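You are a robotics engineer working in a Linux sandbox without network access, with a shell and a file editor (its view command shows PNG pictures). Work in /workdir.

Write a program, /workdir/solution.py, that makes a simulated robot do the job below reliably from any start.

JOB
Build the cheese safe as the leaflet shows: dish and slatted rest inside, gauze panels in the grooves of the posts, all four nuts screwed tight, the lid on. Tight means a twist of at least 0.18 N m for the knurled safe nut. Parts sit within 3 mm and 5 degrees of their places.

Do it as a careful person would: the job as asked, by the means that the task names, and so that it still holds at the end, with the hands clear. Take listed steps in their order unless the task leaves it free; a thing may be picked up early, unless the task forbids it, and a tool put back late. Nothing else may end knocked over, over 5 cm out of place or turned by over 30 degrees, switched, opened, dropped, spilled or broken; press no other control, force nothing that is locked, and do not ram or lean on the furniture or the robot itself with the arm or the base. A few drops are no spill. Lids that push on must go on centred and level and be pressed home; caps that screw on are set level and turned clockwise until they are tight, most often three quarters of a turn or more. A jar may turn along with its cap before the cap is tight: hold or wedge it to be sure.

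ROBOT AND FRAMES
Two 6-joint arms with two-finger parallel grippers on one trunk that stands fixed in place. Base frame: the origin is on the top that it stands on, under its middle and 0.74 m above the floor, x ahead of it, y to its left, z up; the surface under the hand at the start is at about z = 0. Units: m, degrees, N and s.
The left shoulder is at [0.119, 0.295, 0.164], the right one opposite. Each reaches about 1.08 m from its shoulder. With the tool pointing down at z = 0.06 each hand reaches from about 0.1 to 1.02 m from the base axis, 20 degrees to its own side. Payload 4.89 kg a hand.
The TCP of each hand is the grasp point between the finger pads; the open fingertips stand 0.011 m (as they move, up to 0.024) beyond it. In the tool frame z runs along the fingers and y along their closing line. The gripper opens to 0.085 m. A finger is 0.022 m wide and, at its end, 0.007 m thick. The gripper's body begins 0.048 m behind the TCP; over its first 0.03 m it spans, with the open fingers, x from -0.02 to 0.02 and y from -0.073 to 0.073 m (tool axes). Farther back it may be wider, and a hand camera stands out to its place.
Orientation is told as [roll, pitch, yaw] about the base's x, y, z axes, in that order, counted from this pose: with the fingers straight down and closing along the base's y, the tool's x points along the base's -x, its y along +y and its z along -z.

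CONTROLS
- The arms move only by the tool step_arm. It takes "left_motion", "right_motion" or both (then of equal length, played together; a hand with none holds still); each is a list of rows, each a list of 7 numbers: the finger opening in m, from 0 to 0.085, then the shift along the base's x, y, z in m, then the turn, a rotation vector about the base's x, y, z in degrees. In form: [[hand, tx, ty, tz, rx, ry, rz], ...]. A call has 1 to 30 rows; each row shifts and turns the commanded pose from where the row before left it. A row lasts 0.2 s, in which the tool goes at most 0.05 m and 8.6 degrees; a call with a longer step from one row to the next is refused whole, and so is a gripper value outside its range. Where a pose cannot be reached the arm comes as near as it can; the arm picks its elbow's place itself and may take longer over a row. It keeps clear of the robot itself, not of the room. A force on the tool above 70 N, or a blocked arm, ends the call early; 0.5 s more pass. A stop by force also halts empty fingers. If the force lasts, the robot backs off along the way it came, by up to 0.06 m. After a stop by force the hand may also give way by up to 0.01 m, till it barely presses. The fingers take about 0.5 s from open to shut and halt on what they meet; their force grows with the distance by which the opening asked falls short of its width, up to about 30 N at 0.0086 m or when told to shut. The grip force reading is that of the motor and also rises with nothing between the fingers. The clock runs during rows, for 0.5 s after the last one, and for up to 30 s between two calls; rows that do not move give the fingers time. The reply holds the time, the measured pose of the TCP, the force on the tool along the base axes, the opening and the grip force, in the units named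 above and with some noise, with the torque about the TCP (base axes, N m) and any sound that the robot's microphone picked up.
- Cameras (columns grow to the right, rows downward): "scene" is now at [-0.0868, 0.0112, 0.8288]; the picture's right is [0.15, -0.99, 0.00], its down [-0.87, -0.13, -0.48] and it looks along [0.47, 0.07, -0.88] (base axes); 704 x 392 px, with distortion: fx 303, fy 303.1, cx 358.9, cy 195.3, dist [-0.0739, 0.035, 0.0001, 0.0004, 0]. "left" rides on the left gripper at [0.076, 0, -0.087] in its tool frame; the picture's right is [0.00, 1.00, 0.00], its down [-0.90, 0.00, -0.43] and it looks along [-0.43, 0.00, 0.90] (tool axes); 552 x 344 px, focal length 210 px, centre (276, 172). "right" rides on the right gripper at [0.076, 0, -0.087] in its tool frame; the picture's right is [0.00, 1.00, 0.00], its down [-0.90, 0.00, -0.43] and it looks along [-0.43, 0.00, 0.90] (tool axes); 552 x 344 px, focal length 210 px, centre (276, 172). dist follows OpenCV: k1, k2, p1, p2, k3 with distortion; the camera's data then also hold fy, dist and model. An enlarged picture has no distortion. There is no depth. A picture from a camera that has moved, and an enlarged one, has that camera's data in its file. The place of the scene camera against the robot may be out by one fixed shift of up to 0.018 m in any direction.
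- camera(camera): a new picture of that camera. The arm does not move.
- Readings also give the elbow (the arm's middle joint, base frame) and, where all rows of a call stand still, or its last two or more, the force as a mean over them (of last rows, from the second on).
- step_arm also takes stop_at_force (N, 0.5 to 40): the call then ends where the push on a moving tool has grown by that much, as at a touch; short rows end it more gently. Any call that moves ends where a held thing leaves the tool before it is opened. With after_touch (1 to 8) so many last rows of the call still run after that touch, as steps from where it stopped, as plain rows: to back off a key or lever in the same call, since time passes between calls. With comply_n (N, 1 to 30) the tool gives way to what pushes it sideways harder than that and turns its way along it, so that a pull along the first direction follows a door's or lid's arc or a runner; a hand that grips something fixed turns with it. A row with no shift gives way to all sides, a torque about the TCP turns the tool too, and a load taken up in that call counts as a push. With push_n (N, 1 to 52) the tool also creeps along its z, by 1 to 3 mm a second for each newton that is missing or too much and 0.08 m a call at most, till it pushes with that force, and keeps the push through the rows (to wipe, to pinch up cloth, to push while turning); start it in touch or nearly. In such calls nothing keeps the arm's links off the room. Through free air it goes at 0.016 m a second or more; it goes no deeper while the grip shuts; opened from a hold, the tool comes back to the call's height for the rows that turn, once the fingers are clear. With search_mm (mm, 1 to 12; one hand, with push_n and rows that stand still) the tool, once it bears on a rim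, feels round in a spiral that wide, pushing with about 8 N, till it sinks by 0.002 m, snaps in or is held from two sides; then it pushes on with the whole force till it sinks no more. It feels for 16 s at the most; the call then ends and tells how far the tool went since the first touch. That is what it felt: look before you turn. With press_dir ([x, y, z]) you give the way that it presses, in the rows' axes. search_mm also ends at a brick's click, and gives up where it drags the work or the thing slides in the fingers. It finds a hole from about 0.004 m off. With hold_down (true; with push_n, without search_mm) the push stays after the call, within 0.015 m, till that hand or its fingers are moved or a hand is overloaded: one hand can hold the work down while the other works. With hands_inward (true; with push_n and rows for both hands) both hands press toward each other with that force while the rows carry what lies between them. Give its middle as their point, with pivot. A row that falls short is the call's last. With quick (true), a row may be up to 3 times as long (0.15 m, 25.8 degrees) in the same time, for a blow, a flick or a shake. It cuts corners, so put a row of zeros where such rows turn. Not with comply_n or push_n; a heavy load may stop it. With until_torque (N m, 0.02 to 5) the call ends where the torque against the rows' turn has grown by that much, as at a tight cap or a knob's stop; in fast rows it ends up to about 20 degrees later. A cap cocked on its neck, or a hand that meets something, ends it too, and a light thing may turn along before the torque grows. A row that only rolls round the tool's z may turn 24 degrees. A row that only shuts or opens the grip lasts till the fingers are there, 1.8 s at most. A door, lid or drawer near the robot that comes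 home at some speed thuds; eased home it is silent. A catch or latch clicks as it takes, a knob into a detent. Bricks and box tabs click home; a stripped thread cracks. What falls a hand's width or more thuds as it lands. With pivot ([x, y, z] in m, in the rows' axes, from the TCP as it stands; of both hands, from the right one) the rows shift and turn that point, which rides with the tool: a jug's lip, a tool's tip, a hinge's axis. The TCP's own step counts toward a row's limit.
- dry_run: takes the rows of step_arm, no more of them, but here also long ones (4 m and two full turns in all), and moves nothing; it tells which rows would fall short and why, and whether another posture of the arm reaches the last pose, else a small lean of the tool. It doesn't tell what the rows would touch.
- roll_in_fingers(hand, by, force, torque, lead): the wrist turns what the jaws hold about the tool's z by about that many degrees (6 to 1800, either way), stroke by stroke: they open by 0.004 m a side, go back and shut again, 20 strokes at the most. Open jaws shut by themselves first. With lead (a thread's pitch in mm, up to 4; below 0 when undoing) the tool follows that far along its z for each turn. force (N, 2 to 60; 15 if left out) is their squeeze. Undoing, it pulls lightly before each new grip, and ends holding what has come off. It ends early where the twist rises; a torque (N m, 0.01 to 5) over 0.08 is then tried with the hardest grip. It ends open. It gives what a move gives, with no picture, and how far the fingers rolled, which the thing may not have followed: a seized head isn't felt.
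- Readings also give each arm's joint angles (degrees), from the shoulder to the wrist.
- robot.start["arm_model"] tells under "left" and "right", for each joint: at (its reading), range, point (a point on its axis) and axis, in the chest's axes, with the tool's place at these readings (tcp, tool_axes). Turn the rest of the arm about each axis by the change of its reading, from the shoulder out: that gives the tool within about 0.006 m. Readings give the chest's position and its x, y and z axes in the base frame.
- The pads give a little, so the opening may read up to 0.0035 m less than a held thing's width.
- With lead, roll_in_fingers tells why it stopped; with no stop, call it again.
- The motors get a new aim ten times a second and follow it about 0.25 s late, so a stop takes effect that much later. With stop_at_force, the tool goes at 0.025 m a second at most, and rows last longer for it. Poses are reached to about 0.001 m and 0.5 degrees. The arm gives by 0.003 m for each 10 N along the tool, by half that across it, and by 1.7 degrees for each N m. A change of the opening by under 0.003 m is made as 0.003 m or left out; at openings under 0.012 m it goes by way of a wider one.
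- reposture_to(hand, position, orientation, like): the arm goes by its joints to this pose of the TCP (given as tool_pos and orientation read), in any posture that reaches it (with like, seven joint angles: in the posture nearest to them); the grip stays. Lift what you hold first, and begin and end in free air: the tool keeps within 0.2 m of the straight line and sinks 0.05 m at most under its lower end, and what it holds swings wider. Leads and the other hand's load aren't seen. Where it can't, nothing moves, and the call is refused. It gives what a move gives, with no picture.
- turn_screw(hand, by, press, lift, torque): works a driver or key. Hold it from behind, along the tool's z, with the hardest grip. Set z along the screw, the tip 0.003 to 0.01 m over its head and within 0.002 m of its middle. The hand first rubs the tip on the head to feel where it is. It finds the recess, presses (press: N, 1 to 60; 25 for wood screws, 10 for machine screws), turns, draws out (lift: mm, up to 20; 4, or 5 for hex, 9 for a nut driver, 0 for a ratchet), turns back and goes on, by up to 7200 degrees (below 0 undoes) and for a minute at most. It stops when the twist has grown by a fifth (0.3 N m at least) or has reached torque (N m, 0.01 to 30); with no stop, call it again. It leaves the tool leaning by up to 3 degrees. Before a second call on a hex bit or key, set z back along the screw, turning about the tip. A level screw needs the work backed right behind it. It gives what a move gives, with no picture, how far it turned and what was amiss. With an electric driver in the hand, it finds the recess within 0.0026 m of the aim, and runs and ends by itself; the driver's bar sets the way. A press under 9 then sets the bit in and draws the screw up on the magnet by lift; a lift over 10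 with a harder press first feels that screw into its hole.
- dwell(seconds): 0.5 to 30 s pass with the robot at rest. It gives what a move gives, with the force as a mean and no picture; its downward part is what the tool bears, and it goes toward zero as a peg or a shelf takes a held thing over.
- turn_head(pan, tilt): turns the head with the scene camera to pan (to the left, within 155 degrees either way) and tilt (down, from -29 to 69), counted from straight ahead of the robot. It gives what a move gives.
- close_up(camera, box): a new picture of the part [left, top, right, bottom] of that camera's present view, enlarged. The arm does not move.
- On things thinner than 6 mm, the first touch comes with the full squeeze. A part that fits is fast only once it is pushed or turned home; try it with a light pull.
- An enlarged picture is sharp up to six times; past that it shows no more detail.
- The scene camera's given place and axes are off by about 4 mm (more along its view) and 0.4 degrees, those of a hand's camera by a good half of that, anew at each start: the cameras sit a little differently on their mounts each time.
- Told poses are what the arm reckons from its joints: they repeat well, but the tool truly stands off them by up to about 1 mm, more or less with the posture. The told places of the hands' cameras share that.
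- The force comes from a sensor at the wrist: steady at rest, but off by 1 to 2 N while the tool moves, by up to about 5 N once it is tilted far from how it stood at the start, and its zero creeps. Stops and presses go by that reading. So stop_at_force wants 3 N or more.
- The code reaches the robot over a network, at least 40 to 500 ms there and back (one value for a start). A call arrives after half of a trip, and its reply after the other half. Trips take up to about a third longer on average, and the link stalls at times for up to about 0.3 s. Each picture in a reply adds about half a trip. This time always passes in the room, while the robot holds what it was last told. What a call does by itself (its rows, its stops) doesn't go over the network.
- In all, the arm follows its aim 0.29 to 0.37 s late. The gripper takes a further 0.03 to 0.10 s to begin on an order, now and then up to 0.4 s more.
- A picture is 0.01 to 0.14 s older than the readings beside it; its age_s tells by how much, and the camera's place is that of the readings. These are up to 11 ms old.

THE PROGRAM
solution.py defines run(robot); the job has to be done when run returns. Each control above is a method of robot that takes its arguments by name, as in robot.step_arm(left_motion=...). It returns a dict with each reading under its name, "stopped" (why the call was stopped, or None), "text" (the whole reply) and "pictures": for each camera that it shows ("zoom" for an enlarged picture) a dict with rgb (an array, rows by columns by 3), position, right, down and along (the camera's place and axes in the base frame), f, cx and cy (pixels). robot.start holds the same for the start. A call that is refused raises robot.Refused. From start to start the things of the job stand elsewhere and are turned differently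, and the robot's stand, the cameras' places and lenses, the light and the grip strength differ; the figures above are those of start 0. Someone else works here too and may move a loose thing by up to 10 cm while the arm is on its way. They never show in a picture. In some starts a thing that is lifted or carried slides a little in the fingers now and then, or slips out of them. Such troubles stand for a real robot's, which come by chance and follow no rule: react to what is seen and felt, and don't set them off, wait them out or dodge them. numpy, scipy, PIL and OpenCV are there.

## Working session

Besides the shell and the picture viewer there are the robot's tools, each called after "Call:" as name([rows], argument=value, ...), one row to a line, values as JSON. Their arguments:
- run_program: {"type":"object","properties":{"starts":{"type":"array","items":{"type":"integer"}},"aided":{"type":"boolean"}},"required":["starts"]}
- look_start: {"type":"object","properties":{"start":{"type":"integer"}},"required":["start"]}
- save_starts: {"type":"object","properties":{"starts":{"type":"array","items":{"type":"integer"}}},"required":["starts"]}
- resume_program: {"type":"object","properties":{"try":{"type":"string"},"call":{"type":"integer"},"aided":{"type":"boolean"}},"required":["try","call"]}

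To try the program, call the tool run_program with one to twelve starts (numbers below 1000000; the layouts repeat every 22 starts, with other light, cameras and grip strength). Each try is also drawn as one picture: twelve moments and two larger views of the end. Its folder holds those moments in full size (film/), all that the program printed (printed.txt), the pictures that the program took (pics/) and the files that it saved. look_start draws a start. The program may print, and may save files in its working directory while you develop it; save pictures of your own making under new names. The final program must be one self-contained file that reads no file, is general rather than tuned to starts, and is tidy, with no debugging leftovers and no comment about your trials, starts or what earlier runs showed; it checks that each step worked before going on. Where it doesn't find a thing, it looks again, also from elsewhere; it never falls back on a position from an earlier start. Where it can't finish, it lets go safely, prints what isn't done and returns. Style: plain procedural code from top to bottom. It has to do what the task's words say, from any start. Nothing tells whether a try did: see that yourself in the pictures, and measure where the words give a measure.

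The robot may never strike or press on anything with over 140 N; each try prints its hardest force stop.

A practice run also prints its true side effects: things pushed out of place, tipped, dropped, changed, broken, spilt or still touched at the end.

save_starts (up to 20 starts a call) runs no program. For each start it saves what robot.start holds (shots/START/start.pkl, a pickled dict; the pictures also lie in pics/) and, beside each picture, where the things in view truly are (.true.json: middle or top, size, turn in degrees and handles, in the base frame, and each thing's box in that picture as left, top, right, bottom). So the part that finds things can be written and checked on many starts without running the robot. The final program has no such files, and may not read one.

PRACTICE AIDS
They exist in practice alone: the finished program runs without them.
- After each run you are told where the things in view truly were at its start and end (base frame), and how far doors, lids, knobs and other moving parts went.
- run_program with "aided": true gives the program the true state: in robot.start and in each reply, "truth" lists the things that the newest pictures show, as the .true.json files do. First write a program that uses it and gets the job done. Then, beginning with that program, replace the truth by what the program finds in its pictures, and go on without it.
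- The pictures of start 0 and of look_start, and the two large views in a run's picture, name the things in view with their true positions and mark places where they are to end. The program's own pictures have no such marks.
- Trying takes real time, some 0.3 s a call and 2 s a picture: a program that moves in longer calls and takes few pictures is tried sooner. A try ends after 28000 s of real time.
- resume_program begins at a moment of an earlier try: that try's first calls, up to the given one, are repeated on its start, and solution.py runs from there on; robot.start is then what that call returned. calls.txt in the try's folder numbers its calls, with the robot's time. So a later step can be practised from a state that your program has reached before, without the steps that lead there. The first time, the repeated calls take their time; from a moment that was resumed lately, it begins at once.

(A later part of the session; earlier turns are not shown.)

```bash
cd /workdir && cat src/e_find.py
```

```text
# ---------------------------------------------------------------- looking

TABLE = (0.0, 0.75, -0.6, 0.72)
GOOD = 0.36

# For each kind: the height that it usually stands at, how far it may then lean, and the turns that look different.
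STANDS = {
    "safe": (0.0, 0.15, range(0, 180, 3)), "dish": (0.004, 10.0, [0]), "rest": (0.004, 4.0, range(0, 180, 4)),
    "post": (TRAY_TOP, 1.0, range(0, 360, 10)), "long": (TRAY_TOP, 1.0, range(0, 180, 3)),
    "short": (TRAY_TOP, 1.0, range(0, 180, 3)), "frame": (0.018, 0.5, range(0, 180, 3)),
    "lid": (TRAY_TOP, 1.0, range(0, 180, 3)), "nut": (0.004, 6.0, [0]), "rack": (0.0, 0.15, range(0, 360, 3)),
}


def angle_between(a, b):
    return np.degrees(np.arccos(np.clip(unit(a) @ unit(b), -1, 1)))


def view_is_free(hand, T, target, ignore):
    eye = (T @ CAMERA)[:3, 3]
    arms = [p for p in (posture(hand, T), posture(OTHER[hand], tool(OTHER[hand]))) if p]
    spheres = np.vstack([np.vstack(arm_spheres(p)) for p in arms] + [moved(tool(OTHER[hand]), hand_spheres(OPEN))])
    others = solids_of([name for name in things if name not in ignore])
    return sphere_gap(beads(target, eye, 0.01, 12)[:-3], spheres) > 0 and not hidden(eye, target[None], others)[0]


def look_at(hand, target, distance, earlier=(), ignore=()):
    """Brings a hand's camera to where it sees the target, from another side than in the earlier pictures."""
    roll, options = posture(hand, tool(hand))["roll"], []
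    for farther, lean, yaw in itertools.product((0, 0.05), (10, -12, 34, 52), range(-180, 180, 20)):
        T = viewpoint(target, distance + farther, yaw, lean)
        p, ray = posture(hand, T), (T @ CAMERA)[:3, 3] - target
        if p and all(angle_between(ray, camera_of(pic)[:3, 3] - target) > 21 for pic in earlier):
            cost = abs(p["roll"] - roll) / 120 + abs(p["roll"]) / 300 + abs(lean - 10) / 40 + 30 * farther
            options.append((cost + 5 * (not view_is_free(hand, T, target, ignore)), T))
    for _, T in sorted(options, key=lambda option: option[0]):
        way = clearance(hand, [T]) > 0.015 and route(hand, T)
        if way and is_taken(hand, way):
            return send(hand, way)
    return False


def fits(kind, T, pics, slack, ignore=(), **options):
    """The part's pose in the pictures and how sure that is, which is less where the colour is not the part's."""
    T, share = fit(kind, T, pics, slack, ignore=ignore, **options)
    colour = max(colour_share(kind, T, pic, ignore) for pic in pics)
    log("   fit", kind, show(T), "share %.2f" % share, now.get("weak"), "colour %.2f" % colour, "zoom %.1f" % (pics[-1]["f"] / FOCAL))
    return T, share * min(0.6 + 0.7 * colour, 1.0)


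def slack_of(kind, shift, lean):
    """How far the pose of a part that stands about upright may be off."""
    spin = 0.001 if kind in ROUND else min(np.degrees(shift / np.abs(SHAPES[kind]["points"][:, 0]).max()), 6)
    return shift, shift, min(shift, 0.0006 + 0.0006 * lean), lean, 0.1 if kind in PANELS else lean, spin


def measure(hand, name, shift):
    """Fits a thing in a close picture near its known pose. Returns the picture, or None when the thing is not there."""
    kind, T = things[name]["kind"], things[name]["pose"]
    pic = picture(hand, bounds(kind, T, 0.004 + 2 * shift))
    slack = slack_of(kind, shift, 0.7 if kind in ROUND else STANDS[kind][1]) if tilt_of(T) < 5 else (0.0012,) * 3 + (0.7,) * 3
    T, share = fits(kind, T, [pic], slack, [name], axes=T[:3, :3])
    if share < GOOD:
        return None
    things[name]["pose"] = T
    return pic


def spot(hand, kind, pic, area):
    """Searches an area of a picture for an upright thing and checks the best matches in close pictures."""
    height, lean, yaws = STANDS[kind]
    slack = slack_of(kind, 0.003, lean)
    matches = [fits(kind, T, [pic], slack) for T in search(kind, pic, area, pose(height * Z), yaws)]
    for T, share in sorted(matches, key=lambda match: -match[1]):
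        if share > 0.7 * GOOD:
            close = picture(hand, bounds(kind, T, 0.012))
            T, share = fits(kind, T, [close], slack)
            if share > GOOD + 0.05:
                now["first seen"][kind] = close
                return note(kind, kind, T)


def area_round(place, radius):
    return (max(place[0] - radius, TABLE[0]), min(place[0] + radius, TABLE[1]),
            max(place[1] - radius, TABLE[2]), min(place[1] + radius, TABLE[3]))


def two_views(hand, name, kind, place, radius, distance):
    """Pictures a place from two sides."""
    corners, pics = place + (radius + 0.8 * size_of(kind)) * np.array(list(itertools.product((-1, 1), (-1, 1), (-0.3, 0.3)))), []
    for _ in range(2):
        if look_at(hand, place, distance, pics, [name]):
            pics.append(picture(hand, corners))
    return pics


def identify(name, kind, pics, place, radius):
    """The likeliest pose of a part round a place, any way up, and how sure that is."""
    if not pics:
        return None, 0.0
    T, options = hunt(kind, pics, place, radius, [name]), []
    for T in (T, T @ NUT_TURNED_OVER) if kind == "nut" else (T,):
        for lean in (5, 2):
            T, share = fits(kind, T, pics, (0.002,) * 3 + (lean,) * 3, [name])
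        gap = solid_gap(moved(T, part_spheres(kind)), solids_of([other for other in things if other not in (name, "cloth")]))
        log("option", show(T), "%.2f gap %.1f" % (share, gap * 1e3))
        options.append((share - 25 * np.clip(abs(gap), 0.0015, 0.005), share, T))
    _, share, T = max(options, key=lambda option: option[0])
    if kind in OVERTURNS and T[2, 2] < 0:
        T = T @ OVERTURNS[kind]
    if kind in ROUND:
        T[:3, :3] = turn(np.degrees(np.arctan2(T[1, 2], T[0, 2])) * Z) @ turn(tilt_of(T) * Y)
    if tilt_of(T) < 6:
        level, level_share = fits(kind, pose(T[:3, 3], yaw=yaw_of(T)), pics, (0.002,) * 3 + (0.01, 0.01, 1), [name])
        T, share = (level, level_share) if level_share > share - 0.05 else (T, share)
    log("inspected", name, len(pics), show(T), "%.2f" % share, "hunt %.2f" % now["hunt"][0])
    keep_pics(name, pics, now.get("keep"))  # dev
    return T, share


def confirm(hand, name):
    """Looks closely at a thing that is thought to lie at its noted place, and forgets it when it is not there."""
    kind = things[name]["kind"]
    place = middle_of(kind, things[name]["pose"])
    T, share = identify(name, kind, two_views(hand, name, kind, place, 0.02, 0.135 + 1.3 * size_of(kind)), place, 0.02)
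    if share < GOOD + 0.06:
        del things[name]
        return False
    for other in [n for n in things if things[n]["kind"] == kind and apart(things[n]["pose"], T)[0] < 0.02]:
        del things[other]
    note(name, kind, T)
    return True


def guesses(name, kind, pics, place):
    """Poses round a place at which these pictures may show a part, the likeliest first."""
    spots = [spot for pic in pics for spot in brass_spots(pic, area_round(place, 0.2))] if kind == "nut" else []
    log("spots", np.round(spots, 3).tolist())
    twice = [(a + b) / 2 for a, b in itertools.combinations(spots, 2) if np.linalg.norm(a - b) < 0.02]
    once = [a for a in spots if all(np.linalg.norm(a - b) > 0.02 for b in twice)]
    T, share = identify(name, kind, pics, place, 0.13)
    return [pose(spot * (1, 1, 0)) for spot in twice] + [T] * int(share > 0.8 * GOOD) + [pose(spot * (1, 1, 0)) for spot in once[:2]]


def locate(name, kind, near):
    """Looks for a thing round a place, and then over the table in ever wider circles."""
    things.pop(name, None)
    near = np.array([near[0], near[1], 0.03])
    cells = [np.array([x, y, 0.03]) for x in (0.12, 0.32, 0.52) for y in np.arange(-0.48, 0.7, 0.2)]
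    cells = [cell for cell in sorted(cells, key=lambda cell: np.linalg.norm(cell - near)) if np.linalg.norm(cell - near) < 0.5]
    for place in [near] + cells:
        if now["working"] is None or SIDE[now["working"]] * place[1] < -0.12 and not any(now["held"].values()):
            work_with("left" if place[1] > 0 else "right")
        for T in guesses(name, kind, two_views(now["working"], name, kind, place, 0.13, 0.33), place):
            note(name, kind, T)
            if confirm(now["working"], name):
                return
    raise Trouble("the %s was not found" % name)


def lookout(hand, target):
    """A high tool pose from which the camera sees the target, with the arm's first joint as it stands."""
    wrist = now["foot"][hand] + turn(posture(hand, tool(hand))["pan"] * Z) @ (0.38, -SIDE[hand] * OFFSET, 0.63)
    R = DOWN
    for _ in range(4):
        eye = wrist + R @ (CAMERA[:3, 3] + WRIST * Z)
        R = swing(DOWN @ CAMERA[:3, :3] @ unit([0, -0.25, 1]), unit(target - eye)) @ DOWN
    return pose(wrist + WRIST * R[:, 2], R)


def survey(hand, wanted, area):
    """Looks over an area from above, without swinging the shoulder across things that are not yet known."""
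    middle = np.array([area[0] + area[1], area[2] + area[3], 0.06]) / 2
    for offset in ((0, 0, 0), (-0.12, 0, 0), (0.12, 0, 0), (0, 0.15, 0), (0, -0.15, 0)):
        send(hand, arc(hand, tool(hand), lookout(hand, middle + offset)) or [])
        pic = picture(hand)
        for name in wanted:
            if name not in things:
                spot(hand, name, pic, area)
        if all(name in things for name in wanted):
            return pic
    raise Trouble("the %s was not found" % " and the ".join(name for name in wanted if name not in things))


def note_cloth(pic):
    """Notes a heap of blue cloth as a hill of cylinders, so that the arms keep off it."""
    cell = 0.004
    grid, uv, shown = ground_grid(pic, TABLE[:2] + (TABLE[2] - 0.15, 0.0), 0.02, cell)
    mask = np.uint8((sample(likeness(pic, "blue"), uv) > 0.15) & shown)
    count, labels, sizes, _ = cv2.connectedComponentsWithStats(cv2.morphologyEx(mask, cv2.MORPH_CLOSE, np.ones((5, 5))))
    heaps = [k for k in range(1, count) if sizes[k, 4] * cell ** 2 > 0.008]
    if not heaps:
        return
    rim = max(cv2.findContours(np.uint8(labels == max(heaps, key=lambda k: sizes[k, 4])), cv2.RETR_EXTERNAL, cv2.CHAIN_APPROX_NONE)[0], key=len)
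    depth = cv2.distanceTransform(cv2.drawContours(0 * mask, [rim], 0, 1, -1), cv2.DIST_L2, 5) * cell
    solids = []
    for inset, height in ((0.004, 0.03), (0.025, 0.065), (0.045, 0.10), (0.06, 0.13)):
        left = depth - inset
        for _ in range(6 if inset < 0.01 else 2):
            i, j = np.unravel_index(left.argmax(), left.shape)
            if left[i, j] > 0.004:
                solids.append(cylinder(*grid[i, j, :2], left[i, j], 0, height))
                left = cv2.circle(left, (int(j), int(i)), int(left[i, j] / cell), 0, -1)
    SHAPES["cloth"] = shape(solids)
    note("cloth", "cloth", np.eye(4))


def brass_spots(pic, area):
    """The middles of the nut-sized brass patches that a picture shows in the area, but for those of known things."""
    cell = 0.0015
    grid, uv, shown = ground_grid(pic, area, 0.013, cell)
    brass = np.float32((sample(likeness(pic, "brass") - likeness(pic, "wood"), uv) > 0.1) & shown)
    disc = cv2.getStructuringElement(cv2.MORPH_ELLIPSE, (17, 17))
    filled, spots = cv2.filter2D(brass, -1, disc / disc.sum()), []
    while filled.max() > 0.35 and len(spots) < 8:
        i, j = np.unravel_index(filled.argmax(), filled.shape)
        near = np.linalg.norm(grid - grid[i, j], axis=2) < 0.018
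        spots.append(grid[near & (brass > 0)].mean(0))
        filled[np.linalg.norm(grid - spots[-1], axis=2) < 0.023] = 0
    known = solids_of([name for name in things if things[name]["kind"] in ("nut", "safe")])
    return [spot for spot in spots if not hidden(camera_of(pic)[:3, 3], spot[None], known)[0]]


def calibrate(hand):
    """Finds how the camera sits on its hand, from views of the base with the hand rolled, and from a touch on it."""
    above, pics = things["safe"]["pose"][:3, 3] + 0.25 * Z, []
    pan = posture(hand, pose(above, DOWN))["pan"]
    for roll in (-120, 120, 0):
        T = pose(above, pointing(pan + roll))
        way = route(hand, T)
        if way:
            travel(hand, T, way)
            pics.append(measure(hand, "safe", 0.003))
    if len(pics) < 2 or None in pics:
        raise Trouble("the %s camera has no good view of the base" % hand)
    base, _ = fits("safe", things["safe"]["pose"], pics, (0.003, 0.003, 0.002, 0.1, 0.1, 1.0), ["safe"], calibrate=True)
    things["safe"]["pose"] = base
    touches = [base @ pose((0.042 * side, 0, BASE_TOP + tip_reach(0)), pointing(yaw)) for side in (1, -1) for yaw in (90, -90)]
    touch = max(touches, key=lambda T: min(clearance(hand, [raised(T, h) for h in (0.01, 0.08, 0.15)], 0.0), 0.012) - apart(T, tool(hand))[1] / 1e5)
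    set_grip(hand, 0.0)
    travel(hand, raised(touch, 0.018))
    if creep(hand, raised(touch, -0.015)):
        raise Trouble("the %s hand did not feel the base" % hand)
    error = tool(hand)[2, 3] - touch[2, 3]
    send(hand, line(tool(hand), raised(touch, 0.15), 0.03), still=0)
    if abs(error) > 0.014:
        raise Trouble("the %s hand felt the base at a wrong height" % hand)
    things["safe"]["pose"] = raised(base, error)
    now["mount"][hand] = inverse(CAMERA) @ pose(-error * Z) @ CAMERA @ now["mount"][hand]
    log("mount", hand, show(now["mount"][hand]), len(pics), "touch error %.1f" % (error * 1e3), show(things["safe"]["pose"]))
```

```bash
cd /workdir && cat src/f_hand.py
```

```text
# ---------------------------------------------------------------- choosing a grasp

ANY_WAY, STEEPEST = range(0, 360, 20), 72
LEANS = [0] + [sign * lean for lean in (15, 28, 40, 52, 65, 80, 95, 110, 125, 140, 155, 170) for sign in (-1, 1)]

# For each kind: points between the pads, how far the fingertips go beyond them, the part's width there,
# the opening for the approach, and the hand's possible turns about the part.
GRIPS = {
    "dish": ([(0, 0, 0.0145)], 0.006, 0.042, 0.058, ANY_WAY),
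    "rest": ([(0, 0, 0.040)], 0.007, 0.018, 0.026, (0, 180)),
    "post": ([(0, 0, 0.102)], 0.010, 0.024, 0.040, (0, 90, 180, 270)),
    "long": ([(0, 0, 0.101)], 0.009, 0.006, 0.022, (0, 180)),
    "short": ([(0, 0, 0.101)], 0.009, 0.006, 0.022, (0, 180)),
    "frame": ([(0, 0.0625, 0.006), (0, -0.0625, 0.006)], 0.008, 0.035, 0.043, (0, 180)),
    "lid": ([(0, 0, 0.036)], 0.010, 0.026, 0.044, (0, 90, 180, 270)),
    "nut": ([(0, 0, 0.0105)], 0.0075, 0.0265, 0.038, ANY_WAY),
}


def grasp_pose(kind, point, yaw, lean, back=0.0):
    """The tool's pose in the part's axes."""
    _, beyond, width, _, _ = GRIPS[kind]
    R = pointing(yaw, lean)
    beyond -= back + 0.008 * min(abs(np.sin(np.radians(lean))), 0.6)
    return pose(turn(yaw * Z) @ point - (tip_reach(width) - beyond) * R[:, 2], R)


def backed_off(T, by):
    """A tool pose farther up, in a direction that keeps the fingers on either side of what is between them."""
    return shifted(T, by * unit(Z - T[2, 1] * T[:3, 1]))


def awkwardness(hand, T):
    """The cost of a tool pose: nothing for fingers down with the last joint in its middle, without end when out of reach."""
    lean = angle_between(T[:3, 2], -Z)
    p = lean < STEEPEST and posture(hand, T)
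    return lean / 50 + abs(p["roll"]) / 400 if p and abs(p["roll"]) < ROLL_LIMIT - 8 else np.inf


def cramp(hand, T, width, rise, ignore):
    """The cost of little room round the hand at a pose and on its way up from there; without end where it would touch."""
    room = clearance(hand, [T], width, ignore, load=False) + 0.01
    if room > 0.0105:
        room = min(room, clearance(hand, [backed_off(T, h) for h in (0.02, rise / 2, rise)], width, ignore, load=False) + 0.004)
    return max(0.02 - room, 0) * 60 if room > 0.0105 else np.inf


def best_place(hand, kind, grasp, places, rise):
    """Of a part's possible places, the number of the one that the hand reaches best with this grasp, and its cost."""
    best = (np.inf, None)
    for cost, k in sorted((awkwardness(hand, place @ grasp), k) for k, place in enumerate(places)):
        if cost < best[0]:
            best = min(best, (cost + cramp(hand, places[k] @ grasp, GRIPS[kind][2] + 0.009, rise, []), k), key=lambda b: b[0])
    return best


def can_reach(hand, T):
    """Whether the hand has a clear way to a grasp."""
    way = route(hand, backed_off(T, 0.04))
    return way is not None and is_taken(hand, way + [backed_off(T, -0.002)])


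def plan_grasp(hand, name, places, rise):
    """The best grasp with which the hand can both take the part where it is and set it in one of these places, or None."""
    kind = things[name]["kind"]
    points, _, _, wide, yaws = GRIPS[kind]
    parts = [things[name]["pose"]] + ([things[name]["pose"] @ OVERTURNS[kind]] if kind in OVERTURNS else [])
    body, queue = placed(SHAPES[kind]["solids"], np.eye(4)), []
    for part, point, yaw, lean, back in itertools.product(parts, points, yaws, LEANS, (0, 0.0025, 0.005)):
        grasp = grasp_pose(kind, point, yaw, lean, back)
        blind = kind == "long" and lean > -15
        to_take = awkwardness(hand, part @ grasp) + 150 * back + lean / 500 + 1.5 * blind
        to_set = min(angle_between(place[:3, :3] @ grasp[:3, 2], -Z) for place in places[:4]) if to_take < np.inf else 90
        if to_set < STEEPEST:
            heapq.heappush(queue, (to_take + to_set / 50, len(queue), to_take, grasp, part))
    while queue and queue[0][0] < np.inf:
        cost, number, to_take, grasp, part = heapq.heappop(queue)
        if to_take is None:
            log("plan", name, "cost %.2f" % cost, show(grasp @ pose(R=DOWN)))
            if can_reach(hand, part @ grasp):
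                things[name]["pose"] = part
                return grasp
        elif solid_gap(moved(grasp, hand_spheres(wide)), body) > 0.0005:
            cost = to_take + cramp(hand, part @ grasp, wide, 0.06, [name])
            if cost < np.inf:
                heapq.heappush(queue, (cost + best_place(hand, kind, grasp, places, rise)[0], number, None, grasp, part))
    return None


# ---------------------------------------------------------------- taking and setting down

def side_view(hand, name):
    """The idle hand's picture of a held part, set right by where that camera sees the safe. None when it does not see it."""
    safe = things["safe"]["pose"]
    seen, share = fits("safe", safe, [picture(OTHER[hand], bounds("safe", safe, 0.008))], (0.002,) * 3 + (0.15,) * 3, ["safe"])
    if share < 0.8 * GOOD:
        return None
    pic = picture(OTHER[hand], bounds(things[name]["kind"], things[name]["pose"], 0.015))
    pic["told"] = safe @ inverse(seen) @ pic["told"]
    log("side view", show(inverse(safe) @ seen), "%.2f" % share)
    return pic


def measure_held(hand):
    """Finds how the part sits between the fingers, over the safe: about as before, or, where it has slid, anew."""
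    held = now["held"][hand]
    name = held["name"]
    kind, before = things[name]["kind"], things[name]["pose"]
    pics = [pic for pic in (picture(hand, bounds(kind, before, 0.008)), side_view(hand, name)) if pic]
    T, sag, spin = tool(hand), 1.2 if kind in ("frame", "lid") else 0.4, 1.5 if kind == "lid" else 0.3
    options = {"axes": T[:3, :3], "about": apply(T, (0, 0, 0.012))}
    part, share = fits(kind, before, pics, (0.001, 0.0005, 0.001, sag, sag, spin), [name], **options)
    slid, slid_share = fits(kind, before, pics, (0.003, 0.0005, 0.004, sag, 4.0, spin), [name], **options)
    log("held", name, show(inverse(T) @ part @ inverse(held["pose"])), "%.2f" % share, "wide", show(inverse(T) @ slid @ inverse(held["pose"])), "%.2f" % slid_share, "SLID" * int(slid_share > share + 0.03))
    if slid_share > share + (0.03 if len(pics) > 1 else 0.1):
        part, share = slid, slid_share
    if share > 0.8 * GOOD:
        held["pose"], things[name]["pose"] = inverse(T) @ part, part
    keep_pics(name, pics)  # dev


def pick(hand, name, grasp):
    """Takes a part with this grasp, after a last look from just above it."""
    _, _, width, wide, _ = GRIPS[things[name]["kind"]]
    set_grip(hand, wide)
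    first = things[name]["pose"]
    travel(hand, backed_off(first @ grasp, 0.04))
    seen = measure(hand, name, 0.003)
    if seen and apart(first, things[name]["pose"])[0] > 0.0015:
        send(hand, line(tool(hand), backed_off(things[name]["pose"] @ grasp, 0.04)))
        seen = measure(hand, name, 0.0015)
    if not seen:
        raise Trouble("the %s is not where it was" % name)
    part = things[name]["pose"]
    send(hand, line(tool(hand), backed_off(part @ grasp, 0.036)), still=1)
    if not creep(hand, part @ grasp, 0.003, 5.0):
        send(hand, [backed_off(tool(hand), 0.0012)])
    arrived = apart(tool(hand), part @ grasp)[0] < 0.0045
    log("at grasp", name, arrived, show(inverse(part @ grasp) @ tool(hand)), state(hand))
    if arrived:
        set_grip(hand, 0.0)
        log("closed", state(hand))
    if not arrived or abs(opening(hand) + 0.0008 - width) > 0.0028:
        set_grip(hand, wide)
        send(hand, line(tool(hand), backed_off(part @ grasp, 0.04), 0.01))
        raise Trouble("the fingers did not get hold of the %s" % name)
    between = inverse(tool(hand)) @ part
    between[1, 3] -= apply(between, grasp[:3, 3])[1]
    now["held"][hand] = {"name": name, "pose": between, "width": width, "from": part}
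    lift_clear(hand)


def let_go(hand, rise=0.04):
    """Opens the fingers a little and draws them off upward."""
    now["held"][hand] = None
    set_grip(hand, opening(hand) + 0.009)
    send(hand, line(tool(hand), backed_off(tool(hand), rise), 0.012))


def put_down(hand, T):
    """Sets the held part down at a pose outside the safe."""
    goal = T @ inverse(now["held"][hand]["pose"])
    travel(hand, raised(goal, 0.03))
    creep(hand, raised(goal, -0.004), 0.003, 4.0)
    let_go(hand)


def spare_places(name, landings):
    """Poses in which a part can rest on the free ground between the robot and the safe."""
    kind, places = things[name]["kind"], []
    others = solids_of([other for other in things if other not in (name, "table")])
    for x, y, yaw, R in itertools.product((0.18, 0.25), (0, -0.1, 0.1), range(0, 360, 45), landings):
        T = pose(R=turn(yaw * Z) @ R)
        corners = bounds(kind, T, 0)
        T = shifted(T, (x, y + site()[1], -corners[:, 2].min()) - corners.mean(0) * (1, 1, 0))
        if solid_gap(moved(T, part_spheres(kind)), others) > 0.02:
            places.append(T)
    return places


def put_back(hand):
    """Frees the hand: the part goes back to where it came from, or onto free ground, or else straight down until it touches."""
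    held = now["held"][hand]
    lift_clear(hand)
    for place in [held["from"]] + spare_places(held["name"], LANDINGS):
        if route(hand, raised(place @ inverse(held["pose"]), 0.03)):
            return put_down(hand, place)
    creep(hand, raised(tool(hand), -tool(hand)[2, 3]), 0.004, 4.0)
    let_go(hand)


# ---------------------------------------------------------------- setting a part into the safe

def aim(hand, place, height):
    """The tool pose that has the held part at this height over its place in the safe."""
    return raised(things["safe"]["pose"] @ place, height) @ inverse(now["held"][hand]["pose"])


def miss(hand, place):
    """Where the held part stands against its place, in the place's axes."""
    return inverse(things["safe"]["pose"] @ place) @ things[now["held"][hand]["name"]]["pose"]


def line_up(hand, place, height):
    """Holds the part over its place, measuring both the safe and the part."""
    travel(hand, aim(hand, place, height + 0.012))
    if measure(hand, "safe", 0.002) is None:
        raise Trouble("the safe is not where it was")
    measure_held(hand)
    send(hand, line(tool(hand), aim(hand, place, height)))
    measure(hand, "safe", 0.001)
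    measure_held(hand)
    log("lined up", show(miss(hand, place)), "safe", show(things["safe"]["pose"]))


def sink(hand, place, height):
    """Lowers the held part through free air or along its guides, going on past a light rub."""
    for limit in (8.0, 10.0, 12.0):
        if creep(hand, aim(hand, place, height), 0.005, limit) or miss(hand, place)[2, 3] < height + 0.003:
            return True
    return False


def wiggle(hand, place, radius):
    """Presses lightly and feels round in a spiral."""
    pressed, turns = aim(hand, place, miss(hand, place)[2, 3] - 0.0022), np.arange(28) * np.pi / 5
    send(hand, [shifted(pressed, radius * min(a / 8, 1) * np.array([np.cos(a), np.sin(a), 0])) for a in turns] + [pressed], still=1)


def enter(hand, place, entry):
    """Lowers the held part past the height where it meets a rim; where it lands on the rim, it feels round for the way in."""
    below = max(entry - 0.007, -0.002)
    for radius in (0.0018, 0.0024, 0.003, 0.004, None):
        through = creep(hand, aim(hand, place, below), 0.0015)
        log("entry %.0f radius" % (entry * 1e3), radius, through, show(miss(hand, place)), state(hand))
        if through or miss(hand, place)[2, 3] < entry - min(0.0032, 0.55 * entry):
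            return True
        if radius is None:
            return False
        if radius > 0.002:
            send(hand, [aim(hand, place, entry + 0.004)])
            measure_held(hand)
            creep(hand, aim(hand, place, below), 0.0015)
        wiggle(hand, place, radius)


def enter_grooves(hand, place, entry):
    """Sets a panel's one corner in its groove, draws that post outward with it, and swings the other corner down.

    It feels from side to side as it goes.
    """
    held = now["held"][hand]
    end = np.sign(apply(inverse(held["pose"]), CAMERA[:3, 3])[0])
    corner = end * SHAPES[things[held["name"]]["kind"]]["solids"][0, 3] * X
    tilt = np.degrees(0.005 / abs(corner[0]))

    def held_at(inset, depth, slope, sway):
        part = pose(corner + (-end * inset, sway, entry - depth), turn(end * slope * Y)) @ pose(-corner)
        return things["safe"]["pose"] @ place @ part @ inverse(held["pose"])

    sways = 0.002 * np.sin(np.arange(1, 25) * np.pi / 4)
    first = [held_at(0.0022, depth, tilt, sway) for depth, sway in zip(np.linspace(-0.0015, 0.005, 24), sways)]
    over = [held_at(inset, 0.005, tilt, 0) for inset in (0.001, 0, -0.0008, -0.0015)]
    second = [held_at(-0.0015, 0.005 + 0.002 * t, tilt * (1 - t), sway) for t, sway in zip(np.linspace(0.2, 1, 24), sways)]
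    down = [held_at(inset, 0.008, 0, 0) for inset in (-0.0008, 0)]
    ok = send(hand, line(tool(hand), held_at(0.0022, -0.003, tilt, 0), 0.005) + first + over + second + down, still=1, stop_at_force=8.0)
    log("swung", ok, show(miss(hand, place)), state(hand))
    ok = ok and creep(hand, aim(hand, place, entry - 0.02), 0.002, 5.0)
    log("in grooves", ok, show(miss(hand, place)), state(hand))
    if not ok:  # dev
        keep_pics("stuck", [picture(hand, bounds("safe", things["safe"]["pose"], 0.008)), picture(OTHER[hand], bounds(things[held["name"]]["kind"], things[held["name"]]["pose"], 0.015))])  # dev
    return ok


def lower(hand, place, entries):
    """Lowers the held part into its place, slowly at the heights where it enters something."""
    is_panel = things[now["held"][hand]["name"]]["kind"] in PANELS
    for entry in entries:
        if is_panel and not enter_grooves(hand, place, entry):
            return False
        if not is_panel and not (sink(hand, place, entry + 0.003) and enter(hand, place, entry)):
            return False
    if miss(hand, place)[2, 3] > 0.006 and not sink(hand, place, 0.004):
        return False
    for limit in (4.0, 8.0):
        creep(hand, aim(hand, place, -0.006), limit=limit)
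        log("seated", show(miss(hand, place)), state(hand))
        if miss(hand, place)[2, 3] < 0.003:
            return True
        wiggle(hand, place, 0.0015)
    return False


def sits_in(hand, name, place):
    """Whether a picture, from here or from elsewhere, shows the part within a small distance of its place."""
    kind, pics = things[name]["kind"], []
    lean, spin = 0.25 if kind in ("post", *PANELS) else 1.0, 0.001 if kind in ROUND else 1.0
    for _ in range(3):
        measure(hand, "safe", 0.0015)
        there = things["safe"]["pose"] @ place
        pics.append(picture(hand, bounds(kind, there, 0.008)))
        T, share = fits(kind, there, pics[-1:], (0.001, 0.001, 0.002, lean, lean, spin), [name], axes=there[:3, :3])
        log("placed", name, show(inverse(there) @ T), "%.2f" % share)
        if share > GOOD and np.linalg.norm(middle_of(kind, T) - middle_of(kind, there)) < 0.003 and apart(T, there)[1] < 5:
            things[name]["pose"] = T
            return True
        if len(pics) == 3 or not look_at(hand, middle_of(kind, there), 0.14 + 1.3 * size_of(kind), pics, [name, "safe"]):
            return False


def spin_down(hand, angle):
    """Runs a loose nut down its rod in long strokes of the wrist, ending early where it turns stiffly."""
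    wide = now["grip"][hand]
    while angle > 100:
        first, axis = posture(hand, tool(hand))["roll"], tool(hand)[:3, 2]
        forth = [[0.016, 0, 0, 0, 0, 0, 0], [0.016, 0, 0, -0.001, 0, 0, 0]] + [[0.016, 0, 0, 0, *(STROKE / 13 * axis).tolist()]] * 13
        stopped = take_in(now["robot"].step_arm(**{hand + "_motion": forth}, until_torque=0.12))["stopped"]
        turned = first - posture(hand, tool(hand))["roll"]
        log("stroke", "%.0f" % turned, stopped, state(hand))
        angle -= max(turned, 100)
        if stopped and "left the tool" not in stopped:
            return
        if angle > 100:
            back = [[wide, 0, 0, 0, 0, 0, 0], [wide, 0, 0, 0.001, 0, 0, 0]] + [[wide, 0, 0, 0, *(-turned / 13 * axis).tolist()]] * 13
            take_in(now["robot"].step_arm(**{hand + "_motion": back}))


def round_nut(hand, seat, roll):
    """Brings the open fingers down round the nut on a rod, with the arm's last joint at this angle."""
    set_grip(hand, 0.036)
    grasps = [grasp_pose("nut", (0, 0, 0.0105), yaw, 0, 0.004) for yaw in range(0, 360, 4)]
    grasp = min(grasps, key=lambda grasp: abs(posture(hand, things["safe"]["pose"] @ seat @ grasp)["roll"] - roll))
    travel(hand, raised(things["safe"]["pose"] @ seat @ grasp, 0.03))
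    if not measure(hand, "safe", 0.002):
        raise Trouble("the safe is not where it was")
    goal = things["safe"]["pose"] @ seat @ grasp
    send(hand, line(tool(hand), raised(goal, 0.022)), still=0)
    creep(hand, goal, 0.004, 6.0)
    log("at nut", show(inverse(goal) @ tool(hand)), state(hand))


def screw_tight(hand, name, place):
    """Turns a nut that sits on its rod down onto the frame, until it is tight there. Returns its place."""
    seat = raised(place, -NUT_REST)
    round_nut(hand, seat, STROKE / 2)
    spin_down(hand, 6 * STROKE)
    for torque in TWISTS:
        reply = take_in(now["robot"].roll_in_fingers(hand=hand, by=720, force=25, torque=torque, lead=1000 * PITCH))
        log("rolled", reply.get("fingers rolled"), reply["stopped"], state(hand), reply.get("sound") or "")
        set_grip(hand, 0.04)
        send(hand, line(tool(hand), raised(tool(hand), 0.025), 0.015), still=1)
        if "torque asked for" in (reply["stopped"] or "") and sits_in(hand, name, seat):
            return seat
        round_nut(hand, seat, 0)
    raise Trouble("the %s did not get tight" % name)


def build_in(name, place):
    """Makes a part that sits in its place a piece of the safe's shape."""
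    now["built"][name] = (things.pop(name)["kind"], place)
    SHAPES["safe"] = merged([("base", np.eye(4)), *now["built"].values()])
```

```bash
cd /workdir && cat src/g_steps.py src/z_run.py exp/devlog.py exp/a1.py; cat dev.py ed.py
```

```text
# ---------------------------------------------------------------- getting ready

def note_rack(rack):
    note("rack", "tray", rack)
    for k, (kind, T) in enumerate(RACK):
        note("%s %d" % (kind, k), kind, rack @ T)


def look_round():
    """Finds the base and both trays, and notes what the arms must keep off."""
    for hand in HANDS:
        send(hand, line(tool(hand), raised(tool(hand), 0.39 - tool(hand)[2, 3])), still=0)
    pic = survey("right", ("safe", "frame", "lid"), (0.08, 0.5, -0.45, 0.25))
    tray = things["frame"]["pose"][:3, 3] * (1, 1, 0) - 0.056 * X
    note("tray", "tray", pose(tray))
    note("leaflet", "leaflet", pose(tray + (0.16, -0.075, 0)))
    note("furniture", "beyond", pose(tray + (0.335, 0.335, 0)))
    note_cloth(pic)
    for k, place in enumerate(brass_spots(pic, area_round(tray, 0.33))):
        note("nut %d" % k, "nut", pose(place * (1, 1, 0)))
    pic = survey("left", ("rack",), (0.15, 0.55, 0.15, 0.6))
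    note_rack(things["rack"]["pose"])
    for name in ("rest", "dish"):
        spot("left", name, pic, area_round(things["rack"]["pose"][:3, 3] + 0.1 * X, 0.35))


def sliding_way(grasp, goal):
    """The clearest way along which the right hand can slide the base to the goal, and how much room it has."""
    start, best = things["safe"]["pose"], (-1.0, None)
    now["held"]["right"] = {"name": "safe", "pose": inverse(grasp), "width": 0.043}
    for share, turned in ((0.5, 0.5), (0.7, 0.0), (0.25, 0.0), (0.25, 1.0), (0.0, 0.0)):
        place = start[:3, 3] + (goal - start)[:3, 3] * (share, 1, 0)
        between = pose(place, turn(turned * wrap(yaw_of(goal) - yaw_of(start)) * Z) @ start[:3, :3])
        way = line(start @ grasp, between @ grasp, 0.012, 4.0) + line(between @ grasp, goal @ grasp, 0.012, 4.0)
        rooms = np.minimum([clearance("right", [T], 0.044, ["table"]) for T in [start @ grasp] + way], 0.015)
        best = max(best, (rooms.min() - min(rooms[0], 0) + 0.1 * rooms.mean(), way), key=lambda b: b[0])
    now["held"]["right"] = None
    return best


def draw_base_out():
    """Slides the base to the site."""
    for _ in range(4):
        base = things["safe"]["pose"]
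        goal = pose(site() + base[2, 3] * Z, yaw=90 + 180 * np.round((yaw_of(base) - 90) / 180))
        if apart(base, goal)[0] < 0.03 and apart(base, goal)[1] < 15:
            return
        options = []
        for side in (1, -1):
            for yaw in (90, -90):
                grasp = pose((side * 0.0412, 0, 0.038), pointing(yaw))
                if cramp("right", base @ grasp, 0.044, 0.15, ["safe"]) < 0.5:
                    options.append((sliding_way(grasp, goal)[0] - abs(posture("right", base @ grasp)["roll"]) / 1e5, grasp))
        room, grasp = max(options, key=lambda option: option[0], default=(-1, None))
        log("drag room", room)
        if room < -0.004:
            raise Trouble("there is no room to slide the base out")
        set_grip("right", 0.047)
        travel("right", raised(base @ grasp, 0.15))
        if measure("right", "safe", 0.002):
            base = things["safe"]["pose"]
            send("right", line(tool("right"), raised(base @ grasp, 0.14)), still=0)
            if creep("right", raised(base @ grasp, 0.01), 0.005, 6.0):
                creep("right", raised(base @ grasp, -0.004))
                log("in slot", show(inverse(base) @ tool("right")), state("right"))
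                if tool("right")[2, 3] < base[2, 3] + 0.04:
                    send("right", [raised(tool("right"), 0.001)])
                    set_grip("right", 0.0)
                    grasp = inverse(base) @ tool("right")
                    if opening("right") > 0.038:
                        send("right", sliding_way(grasp, goal)[1] or [], stop_at_force=25.0)
                        things["safe"]["pose"] = tool("right") @ inverse(grasp)
                    set_grip("right", 0.046)
            send("right", line(tool("right"), raised(tool("right"), 0.19 - tool("right")[2, 3]), 0.02))
        if not measure("right", "safe", 0.003):
            locate("safe", "safe", things["safe"]["pose"][:3, 3])
    raise Trouble("the base could not be slid out")


def prepare(hand, names):
    """Calibrates a hand's camera, and corrects the poses of the things that it has found before."""
    work_with(hand)
    try:
        calibrate(hand)
    except Trouble as trouble:
        log("TROUBLE", trouble)
        locate("safe", "safe", things["safe"]["pose"][:3, 3])
        calibrate(hand)
    for name in names:
        if name in things:
            pics = [now["first seen"].pop(name)]
            things[name]["pose"], _ = fit(name, things[name]["pose"], pics, (0.004,) * 3 + (0.3,) * 3, ignore=list(things))
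            log("refit", name, show(things[name]["pose"]), "%.2f" % _)


def get_ready():
    look_round()
    prepare("right", ("frame", "lid"))
    draw_base_out()
    prepare("left", ("rack", "rest"))
    note_rack(things["rack"]["pose"])
    now["first seen"].clear()  # dev


# ---------------------------------------------------------------- the steps of the leaflet

# For each kind, in the leaflet's order: the hand that sets it in, its places in the safe, its turns that are all
# the same there, and the heights over its place at which it enters something.
STEPS = {
    "dish": ("left", [pose(SEAT * Z)], ANY_WAY, [0.005]),
    "rest": ("left", [pose(SEAT * Z)], (0, 180), [0.005]),
    "post": ("left", [pose((x, y, SEAT), yaw=yaw) for (x, y), yaw in zip(CORNERS, (180, 270, 0, 90))], (0,), [0.144, 0.121, 0.005]),
    "long": ("left", [pose((0, y, BASE_TOP)) for y in (-0.062, 0.062)], (0, 180), [0.111]),
    "short": ("left", [pose((x, 0, BASE_TOP), yaw=90) for x in (-0.095, 0.095)], (0, 180), [0.111]),
    "frame": ("right", [pose(0.131 * Z)], (0, 180), [0.028, 0.004]),
    "nut": ("right", [pose((x, y, 0.143 + NUT_REST)) for x, y in CORNERS], ANY_WAY, [0.016 - NUT_REST]),
    "lid": ("right", [pose(0.135 * Z)], (0, 180), [0.008]),
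}


def free_places(kind):
    _, places, turns, _ = STEPS[kind]
    return [place @ pose(yaw=yaw) for place in places for yaw in turns
            if all(other != kind or apart(place, taken)[0] > 0.01 for other, taken in now["built"].values())]


def take_for(name, places, rise):
    """Takes a part with a hand that can bring it to one of these places. Returns that hand and the place's number."""
    kind = things[name]["kind"]
    for hand in (STEPS[kind][0], OTHER[STEPS[kind][0]]):
        work_with(hand)
        grasp = plan_grasp(hand, name, places, rise) if places else None
        if grasp is not None:
            pick(hand, name, grasp)
            return hand, best_place(hand, kind, grasp, places, rise)[1]
    return None, None


def restack(name):
    """Sets a part that cannot go straight into the safe down anew: upright, or failing that on its side."""
    for landings in (LANDINGS[:1], LANDINGS[2:]):
        places = [] if things[name]["kind"] in PANELS else spare_places(name, landings)
        hand, number = take_for(name, places, 0.04)
        if hand:
            put_down(hand, places[number])
            return
    if not things.pop("cloth", None):
        raise Trouble("no hand can take the %s" % name)


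def set_in(name):
    """Takes a part from where it lies and sets it into a free place of the safe. Returns that place, or None."""
    kind = things[name]["kind"]
    places, entries = free_places(kind), STEPS[kind][3]
    hand, number = take_for(name, [things["safe"]["pose"] @ place for place in places], entries[0] + 0.03)
    if hand is None:
        return restack(name)
    place = places[number]
    for _ in range(6 if kind in PANELS else 3):
        line_up(hand, place, entries[0] + 0.014)
        checkpoint(name + " lined up", place=place)
        if lower(hand, place, entries):
            if kind == "lid":
                creep(hand, aim(hand, place, -0.008), 0.001, 12.0)
            let_go(hand)
            return place if sits_in(hand, name, place) else None
        creep(hand, aim(hand, place, entries[0] + 0.02), 0.005, 20.0)
    raise Trouble("the %s did not go in" % name)


def regain(name):
    """After a mishap: frees the hand and finds the safe again. Returns the part's place if it has ended up in one."""
    hand = now["working"]
    if now["held"][hand]:
        put_back(hand)
    set_grip(hand, 0.04)
    lift_clear(hand)
    if not (look_at(hand, middle_of("safe", things["safe"]["pose"]), 0.3, ignore=["safe", name]) and measure(hand, "safe", 0.004)):
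        locate("safe", "safe", things["safe"]["pose"][:3, 3])
    last = inverse(things["safe"]["pose"]) @ things[name]["pose"]
    place = min(free_places(things[name]["kind"]), key=lambda place: np.dot(apart(place, last), (1, 1e-4)))
    return place if np.hypot(*(place - last)[:2, 3]) < 0.015 and sits_in(now["working"], name, place) else None


def next_part(kind):
    """The name of the next loose part of a kind, with its pose known."""
    hand = STEPS[kind][0]
    work_with(hand)
    for name in sorted((name for name in things if things[name]["kind"] == kind), key=lambda name: things[name]["pose"][1, 3]):
        if name in things and (kind not in ROUND or confirm(hand, name)):
            return name
    name = "%s %d" % (kind, 10 + len(now["built"]))
    locate(name, kind, things["rack"]["pose"][:3, 3] + 0.23 * X if hand == "left" else things["tray"]["pose"][:3, 3] - 0.2 * X)
    return name


def install(kind):
    """Sets one part of a kind into the safe, starting anew from wherever it is when something goes wrong."""
    name = next_part(kind)
    for _ in range(7):
        try:
            place = set_in(name)
        except Trouble as trouble:
            log("TROUBLE", trouble)
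            checkpoint("trouble " + name)
            if "no hand" in str(trouble):
                raise
            place = regain(name)
        if place is not None:
            build_in(name, screw_tight(now["working"], name, place) if kind == "nut" else place)
            checkpoint(name + " done")
            return
        locate(name, kind, middle_of(kind, things[name]["pose"]))
    raise Trouble("the %s could not be set in" % name)


def finish():
    """Puts back what is still held and takes both hands clear."""
    for hand in sorted(HANDS, key=lambda hand: hand != now["working"]):
        try:
            if now["held"][hand]:
                put_back(hand)
            if "rack" in things:
                park(hand)
        except (Trouble, now["robot"].Refused) as trouble:
            print("The %s hand could not be cleared: %s." % (hand, trouble))


def run(robot):
    robot = Counting(robot)  # dev
    begin(robot)
    to_do = [kind for kind, (_, places, _, _) in STEPS.items() for _ in places]
    try:
        get_ready()
        checkpoint("ready")
        while to_do:
            install(to_do[0])
            to_do.pop(0)
        print("The cheese safe is built.")
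    except (Trouble, robot.Refused) as trouble:
        log(traceback.format_exc())
        checkpoint("failed")
        print("Stopped because %s. Not yet in place: %s." % (trouble, ", ".join(to_do)))
    finish()
import pickle, base64, zlib, time, traceback
LOG = open("log.txt", "w")
T0 = time.time()
def log(*a):
    print("%6.1f" % now["reply"].get("clock", 0), *a, *(["wall %.0f cpu %.0f" % (time.time() - T0, time.process_time())] if a[0] == "CHECKPOINT" else []), file=LOG, flush=True)
def show(T):
    return "[%.1f %.1f %.1f | %.1f %.1f %.1f]" % (*(T[:3, 3] * 1e3), *Rotation.from_matrix(T[:3, :3]).as_euler("xyz", degrees=True))
def state(h):
    r = now["reply"]
    return "tool %s F %s T %s w %.4f g %.0f" % (show(tool(h) @ pose(R=DOWN)), r[h + "_force"], r[h + "_torque"], r[h + "_grip_width"], r[h + "_grasp_force"])
class Counting:
    def __init__(s, r, n=0): s.r, s.n, s.start, s.Refused = r, n, r.start, r.Refused
    def __getattr__(s, k):
        def f(**kw):
            s.n += 1
            out = getattr(s.r, k)(**kw)
            s.last = out
            return out
        return f
def checkpoint(label, **extra):
    n = now["robot"].n
    log("CHECKPOINT", label, "call", n)
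    pickle.dump(dict(things=things, now={k: v for k, v in now.items() if k not in ("robot", "reply")}, reply={k: v for k, v in now["reply"].items() if k != "pictures"}, cloth=SHAPES.get("cloth"), extra=extra, n=n), open("cp_%d.pkl" % n, "wb"))
def restore(robot, blob):
    d = pickle.loads(zlib.decompress(base64.b64decode(blob)))
    things.clear(); things.update(d["things"]); now.clear(); now.update(d["now"]); now.update(robot=Counting(robot, d["n"]), reply=d["reply"])
    if d["cloth"]: SHAPES["cloth"] = d["cloth"]
    SHAPES["safe"] = merged([("base", np.eye(4)), *now["built"].values()])
    return d["extra"]
def guarded(f):
    try: f()
    except Exception as e:
        log(traceback.format_exc()); print("FAILED", repr(e)); checkpoint("failed")
KEPT = [0]
def keep_pics(name, pics, force=False):
    if not (force or name[:4] in ("long", "shor", "stuc")): return
    KEPT[0] += 1
    out = []
    for pic in pics:
        q = {k: v for k, v in pic.items() if k not in ("log", "blurred", "tints")}
        q["jpg"] = cv2.imencode(".jpg", np.clip(np.exp(pic["log"]) - 8 + 0.5, 0, 255).astype(np.uint8)[:, :, ::-1], [1, 95])[1]
        out.append(q)
    f = "k_%03d_%s.pkl" % (KEPT[0], name.replace(" ", ""))
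    pickle.dump(dict(pics=out, things=things, now={k: v for k, v in now.items() if k not in ("robot", "reply")}, reply={k: v for k, v in now["reply"].items() if k != "pictures"}, cloth=SHAPES.get("cloth"), extra=name), open(f, "wb"))
    log("kept", f)
def nut_truth():
    picture(now["working"])
    log("TRUTH", [(np.round(np.array(t["centre"]) * 1e3, 1).tolist(), t.get("tilt")) for t in now["robot"].last["truth"] if "nut" in t["name"]])

def screw_tight(hand, name, place):
    return place

def sits_in(hand, name, place):
    return True

def run(robot):
    robot = Counting(robot)
    begin(robot)
    def body():
        get_ready()
        checkpoint("ready")
        now["keep"] = True
        log("known", [(n, show(t["pose"])) for n, t in things.items() if t["kind"] == "nut"])
        for k in range(3):
            install("nut")
        name = next_part("nut")
        nut_truth()
        for landings in (LANDINGS[2:], LANDINGS[1:2]):
            places = spare_places(name, landings)
            hand, number = take_for(name, places, 0.04)
            if hand is None:
                log("cannot"); break
            put_down(hand, places[number])
            log("PUT", show(places[number]))
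            locate(name, "nut", middle_of("nut", things[name]["pose"]))
            nut_truth()
        install("nut")
        print("done")
    guarded(body)
import json,cv2,numpy as np,glob,os
def load(path):
    path=path.replace('.png','')
    d=json.load(open(path+'.json'))
    d={k:(np.array(v) if isinstance(v,list) else v) for k,v in d.items()}
    d['rgb']=cv2.imread(path+'.png')[:,:,::-1].copy()
    return d
def back(pic,uv,z):
    uv=np.atleast_2d(np.array(uv,float))
    r=pic['along']+((uv[:,:1]-pic['cx'])*pic['right']+(uv[:,1:]-pic['cy'])*pic['down'])/pic['f']
    return pic['position']+r*((z-pic['position'][2])/r[:,2:])
def proj(pic,P):
    d=np.asarray(P,float)-pic['position']; z=d@pic['along']
    return np.stack([pic['cx']+pic['f']*(d@pic['right'])/z, pic['cy']+pic['f']*(d@pic['down'])/z],-1)
def rect(pic,c,ex,ey,w,h,res,grid=None):
    """picture on the plane through c spanned by ex (right), ey (down); w,h,res,grid in mm"""
    X,Y=np.meshgrid(np.arange(-w/2,w/2,res),np.arange(-h/2,h/2,res))
    P=np.array(c)+X[...,None]*1e-3*np.array(ex)+Y[...,None]*1e-3*np.array(ey)
    uv=proj(pic,P).astype(np.float32)-0.5
    im=cv2.remap(pic['rgb'][:,:,::-1],uv[...,0],uv[...,1],cv2.INTER_CUBIC)
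    if grid:
        H,W=im.shape[:2]
        for k in range(-int(w/2/grid),int(w/2/grid)+1):
            x=int(round((k*grid+w/2)/res)); 
            for y in range(-int(h/2/grid),int(h/2/grid)+1): cv2.circle(im,(x,int(round((y*grid+h/2)/res))),1,(255,255,0) if (k%5 or y%5) else (0,0,255),-1)
    return im
import core,pickle
def setup(start=0):
    class Rb: pass
    r=Rb(); r.start=pickle.load(open('/workdir/shots/0/start.pkl','rb')); core.begin(r)
def lpic(path,hand,width=0.085,tool=None):
    d=load(path); p=core.as_picture(hand,d); p['tool']=p['told']@core.inverse(core.CAMERA) if tool is None else tool; p['width']=width; p['rgb']=d['rgb']; return p
def truth(s):
    T={}
    for ss in (s%22,s%22+22):
      for c in ('scene','left','right'):
        try: L=json.load(open(f'/workdir/shots/{ss}/pics/000_{c}.true.json'))['things']
        except: continue
        for t in L:
            if t['centre'] not in [u['centre'] for u in T.get(t['name'],[])]: T.setdefault(t['name'],[]).append(t)
    return T
def draw(pic,items,scale=2,im=None):
    if im is None:
        im=np.clip(np.exp(pic['log'])-8,0,255).astype(np.uint8)[:,:,::-1]
        im=cv2.resize(im,None,fx=scale,fy=scale,interpolation=cv2.INTER_CUBIC)
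    for k,(kind,T) in enumerate(items):
        P,_=core.edges_in_view(kind,T,pic,core.solids_of([]))
        for u in (core.project(pic,P)+0.5)*scale-0.5: 
            x,y=int(round(u[0])),int(round(u[1])); im[y,x]=[(255,255,0),(255,0,255),(0,255,0),(0,0,255)][k%4]
            if scale>=2: im[y,x+1]=im[y,x]
    return im
def grid(ims,cols):
    h=max(i.shape[0] for i in ims);w=max(i.shape[1] for i in ims); rows=(len(ims)+cols-1)//cols
    M=np.zeros((rows*h,cols*w,3),np.uint8)
    for k,i in enumerate(ims): M[k//cols*h:k//cols*h+i.shape[0],k%cols*w:k%cols*w+i.shape[1]]=i
    return M
def rect2(pic,T,c,ex,ey,w,h,res,grid=10):
    """rectified view on a plane given in the part's frame (mm), with a grid"""
    X,Y=np.meshgrid(np.arange(-w/2,w/2,res),np.arange(-h/2,h/2,res))
    P=core.apply(T,np.array(c)*1e-3+X[...,None]*1e-3*np.array(ex)+Y[...,None]*1e-3*np.array(ey))
    uv=core.project(pic,P).astype(np.float32)
    im=cv2.remap(np.ascontiguousarray(pic['rgb'][:,:,::-1]),uv[...,0],uv[...,1],cv2.INTER_CUBIC)
    for k in range(-int(w/2/grid),int(w/2/grid)+1):
        for y in range(-int(h/2/grid),int(h/2/grid)+1): cv2.circle(im,(int(round((k*grid+w/2)/res)),int(round((y*grid+h/2)/res))),1,(255,255,0) if (k%5 or y%5) else (0,0,255),-1)
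    return im
def prof(pic,T,a,b,along=(0,0,0),n=3):
    """edge positions (mm along a->b) in the part's frame"""
    a,b=np.array(a)*1e-3,np.array(b)*1e-3; L=np.linalg.norm(b-a); t=np.arange(0,L,0.0001)
    c=0
    for k in np.linspace(-1,1,9):
        P=core.apply(T,a+t[:,None]*(b-a)/L+k*np.array(along)*1e-3); c=c+core.sample(core.blurred(pic,0.8),core.project(pic,P)[None])[0]/9
    g=np.linalg.norm(np.gradient(c,axis=0),axis=1)*10
    i=[k for k in range(3,len(g)-3) if g[k]==g[max(0,k-5):k+6].max()]
    i=sorted(sorted(i,key=lambda k:-g[k])[:n]); ax=np.argmax(np.abs(b-a))
    return [(round(float((a+t[k]*(b-a)/L)[ax]*1e3),1),round(float(g[k]),2)) for k in i]
KIND={'cheese safe base':'base','grooved safe post':'post','long gauze panel':'long','short gauze panel':'short','little vinegar dish':'dish','slatted cheese rest':'rest','safe top frame':'frame','cheese safe lid':'lid','knurled safe nut':'nut'}
def tposes(s):
    out=[]
    for n,L in truth(s).items():
        if n in KIND:
            for t in L:
                if any(k==KIND[n] and np.linalg.norm(T[:2,3]-t['centre'][:2])<.004 for k,T,_ in out): continue
                out.append((KIND[n],core.pose((*t['centre'][:2],t['centre'][2]-t['size'][2]/2),yaw=t['yaw']),t['tilt']))
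    return out
def rpics(run,s):
    out=[]
    for f in sorted(glob.glob(f'/workdir/runs/{run}_start{s}/pics/*.png')):
        if '/000_' in f: continue
        d=json.load(open(f[:-4]+'.json')); out.append(f)
    return out
def lcp(path):
    d=pickle.load(open(path,'rb')); setup()
    core.things.clear(); core.things.update(d['things']); r=core.now['reply']; core.now.update(d['now']); core.now['reply']=d.get('reply',r)
    if d['cloth']: core.SHAPES['cloth']=d['cloth']
    core.SHAPES['safe']=core.merged([('base',np.eye(4)),*core.now['built'].values()])
    return d['extra']
def ldata(d):
    cps=sorted(glob.glob(d+'/cp_*.pkl'),key=lambda f:int(f.split('_')[-1][:-4])); lcp(cps[-1])
    D=pickle.load(open(d+'/data.pkl','rb')); G={}
    for e in D:
        p=e['pic']; p['log']=np.log(p['rgb'].astype(np.float32)+8); p['blurred']={}
        e['truth']=e['truth']['things'] if isinstance(e['truth'],dict) else e['truth']
        G.setdefault(e['label'],[]).append(e)
    return G
def use(e):
    core.things.clear(); core.things.update({n:t for n,t in e['things'].items() if not n.startswith(('junk','brass'))})
    if e['table'] is not None: core.now['table',e['pic']['hand']]=e['table']
def lk(path):
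    lcp(path); P=pickle.load(open(path,'rb'))['pics']
    for p in P:
        p['rgb']=cv2.imdecode(p['jpg'],1)[:,:,::-1].copy(); p['log']=np.log(p['rgb'].astype(np.float32)+8); p['blurred']={}
    return P
def sub(f,a,b,n=1):
    p='/workdir/src/'+f; s=open(p).read()
    assert s.count(a)>=1,(f,a[:60],s.count(a))
    assert n!=1 or s.count(a)==1,(f,a[:60],s.count(a))
    open(p,'w').write(s.replace(a,b))
def func(f,name,new):
    """replace a top-level function"""
    import re
    p='/workdir/src/'+f; s=open(p).read()
    a=s.index('def '+name+'('); m=re.search(r'\n\n\n(?=\S)|\n*\Z',s[a:])
    b=a+m.start()
    if new.strip(): s=s[:a]+new.strip('\n')+s[b:]
    else: s=s[:a]+s[b:].lstrip('\n')
    open(p,'w').write(s)
```

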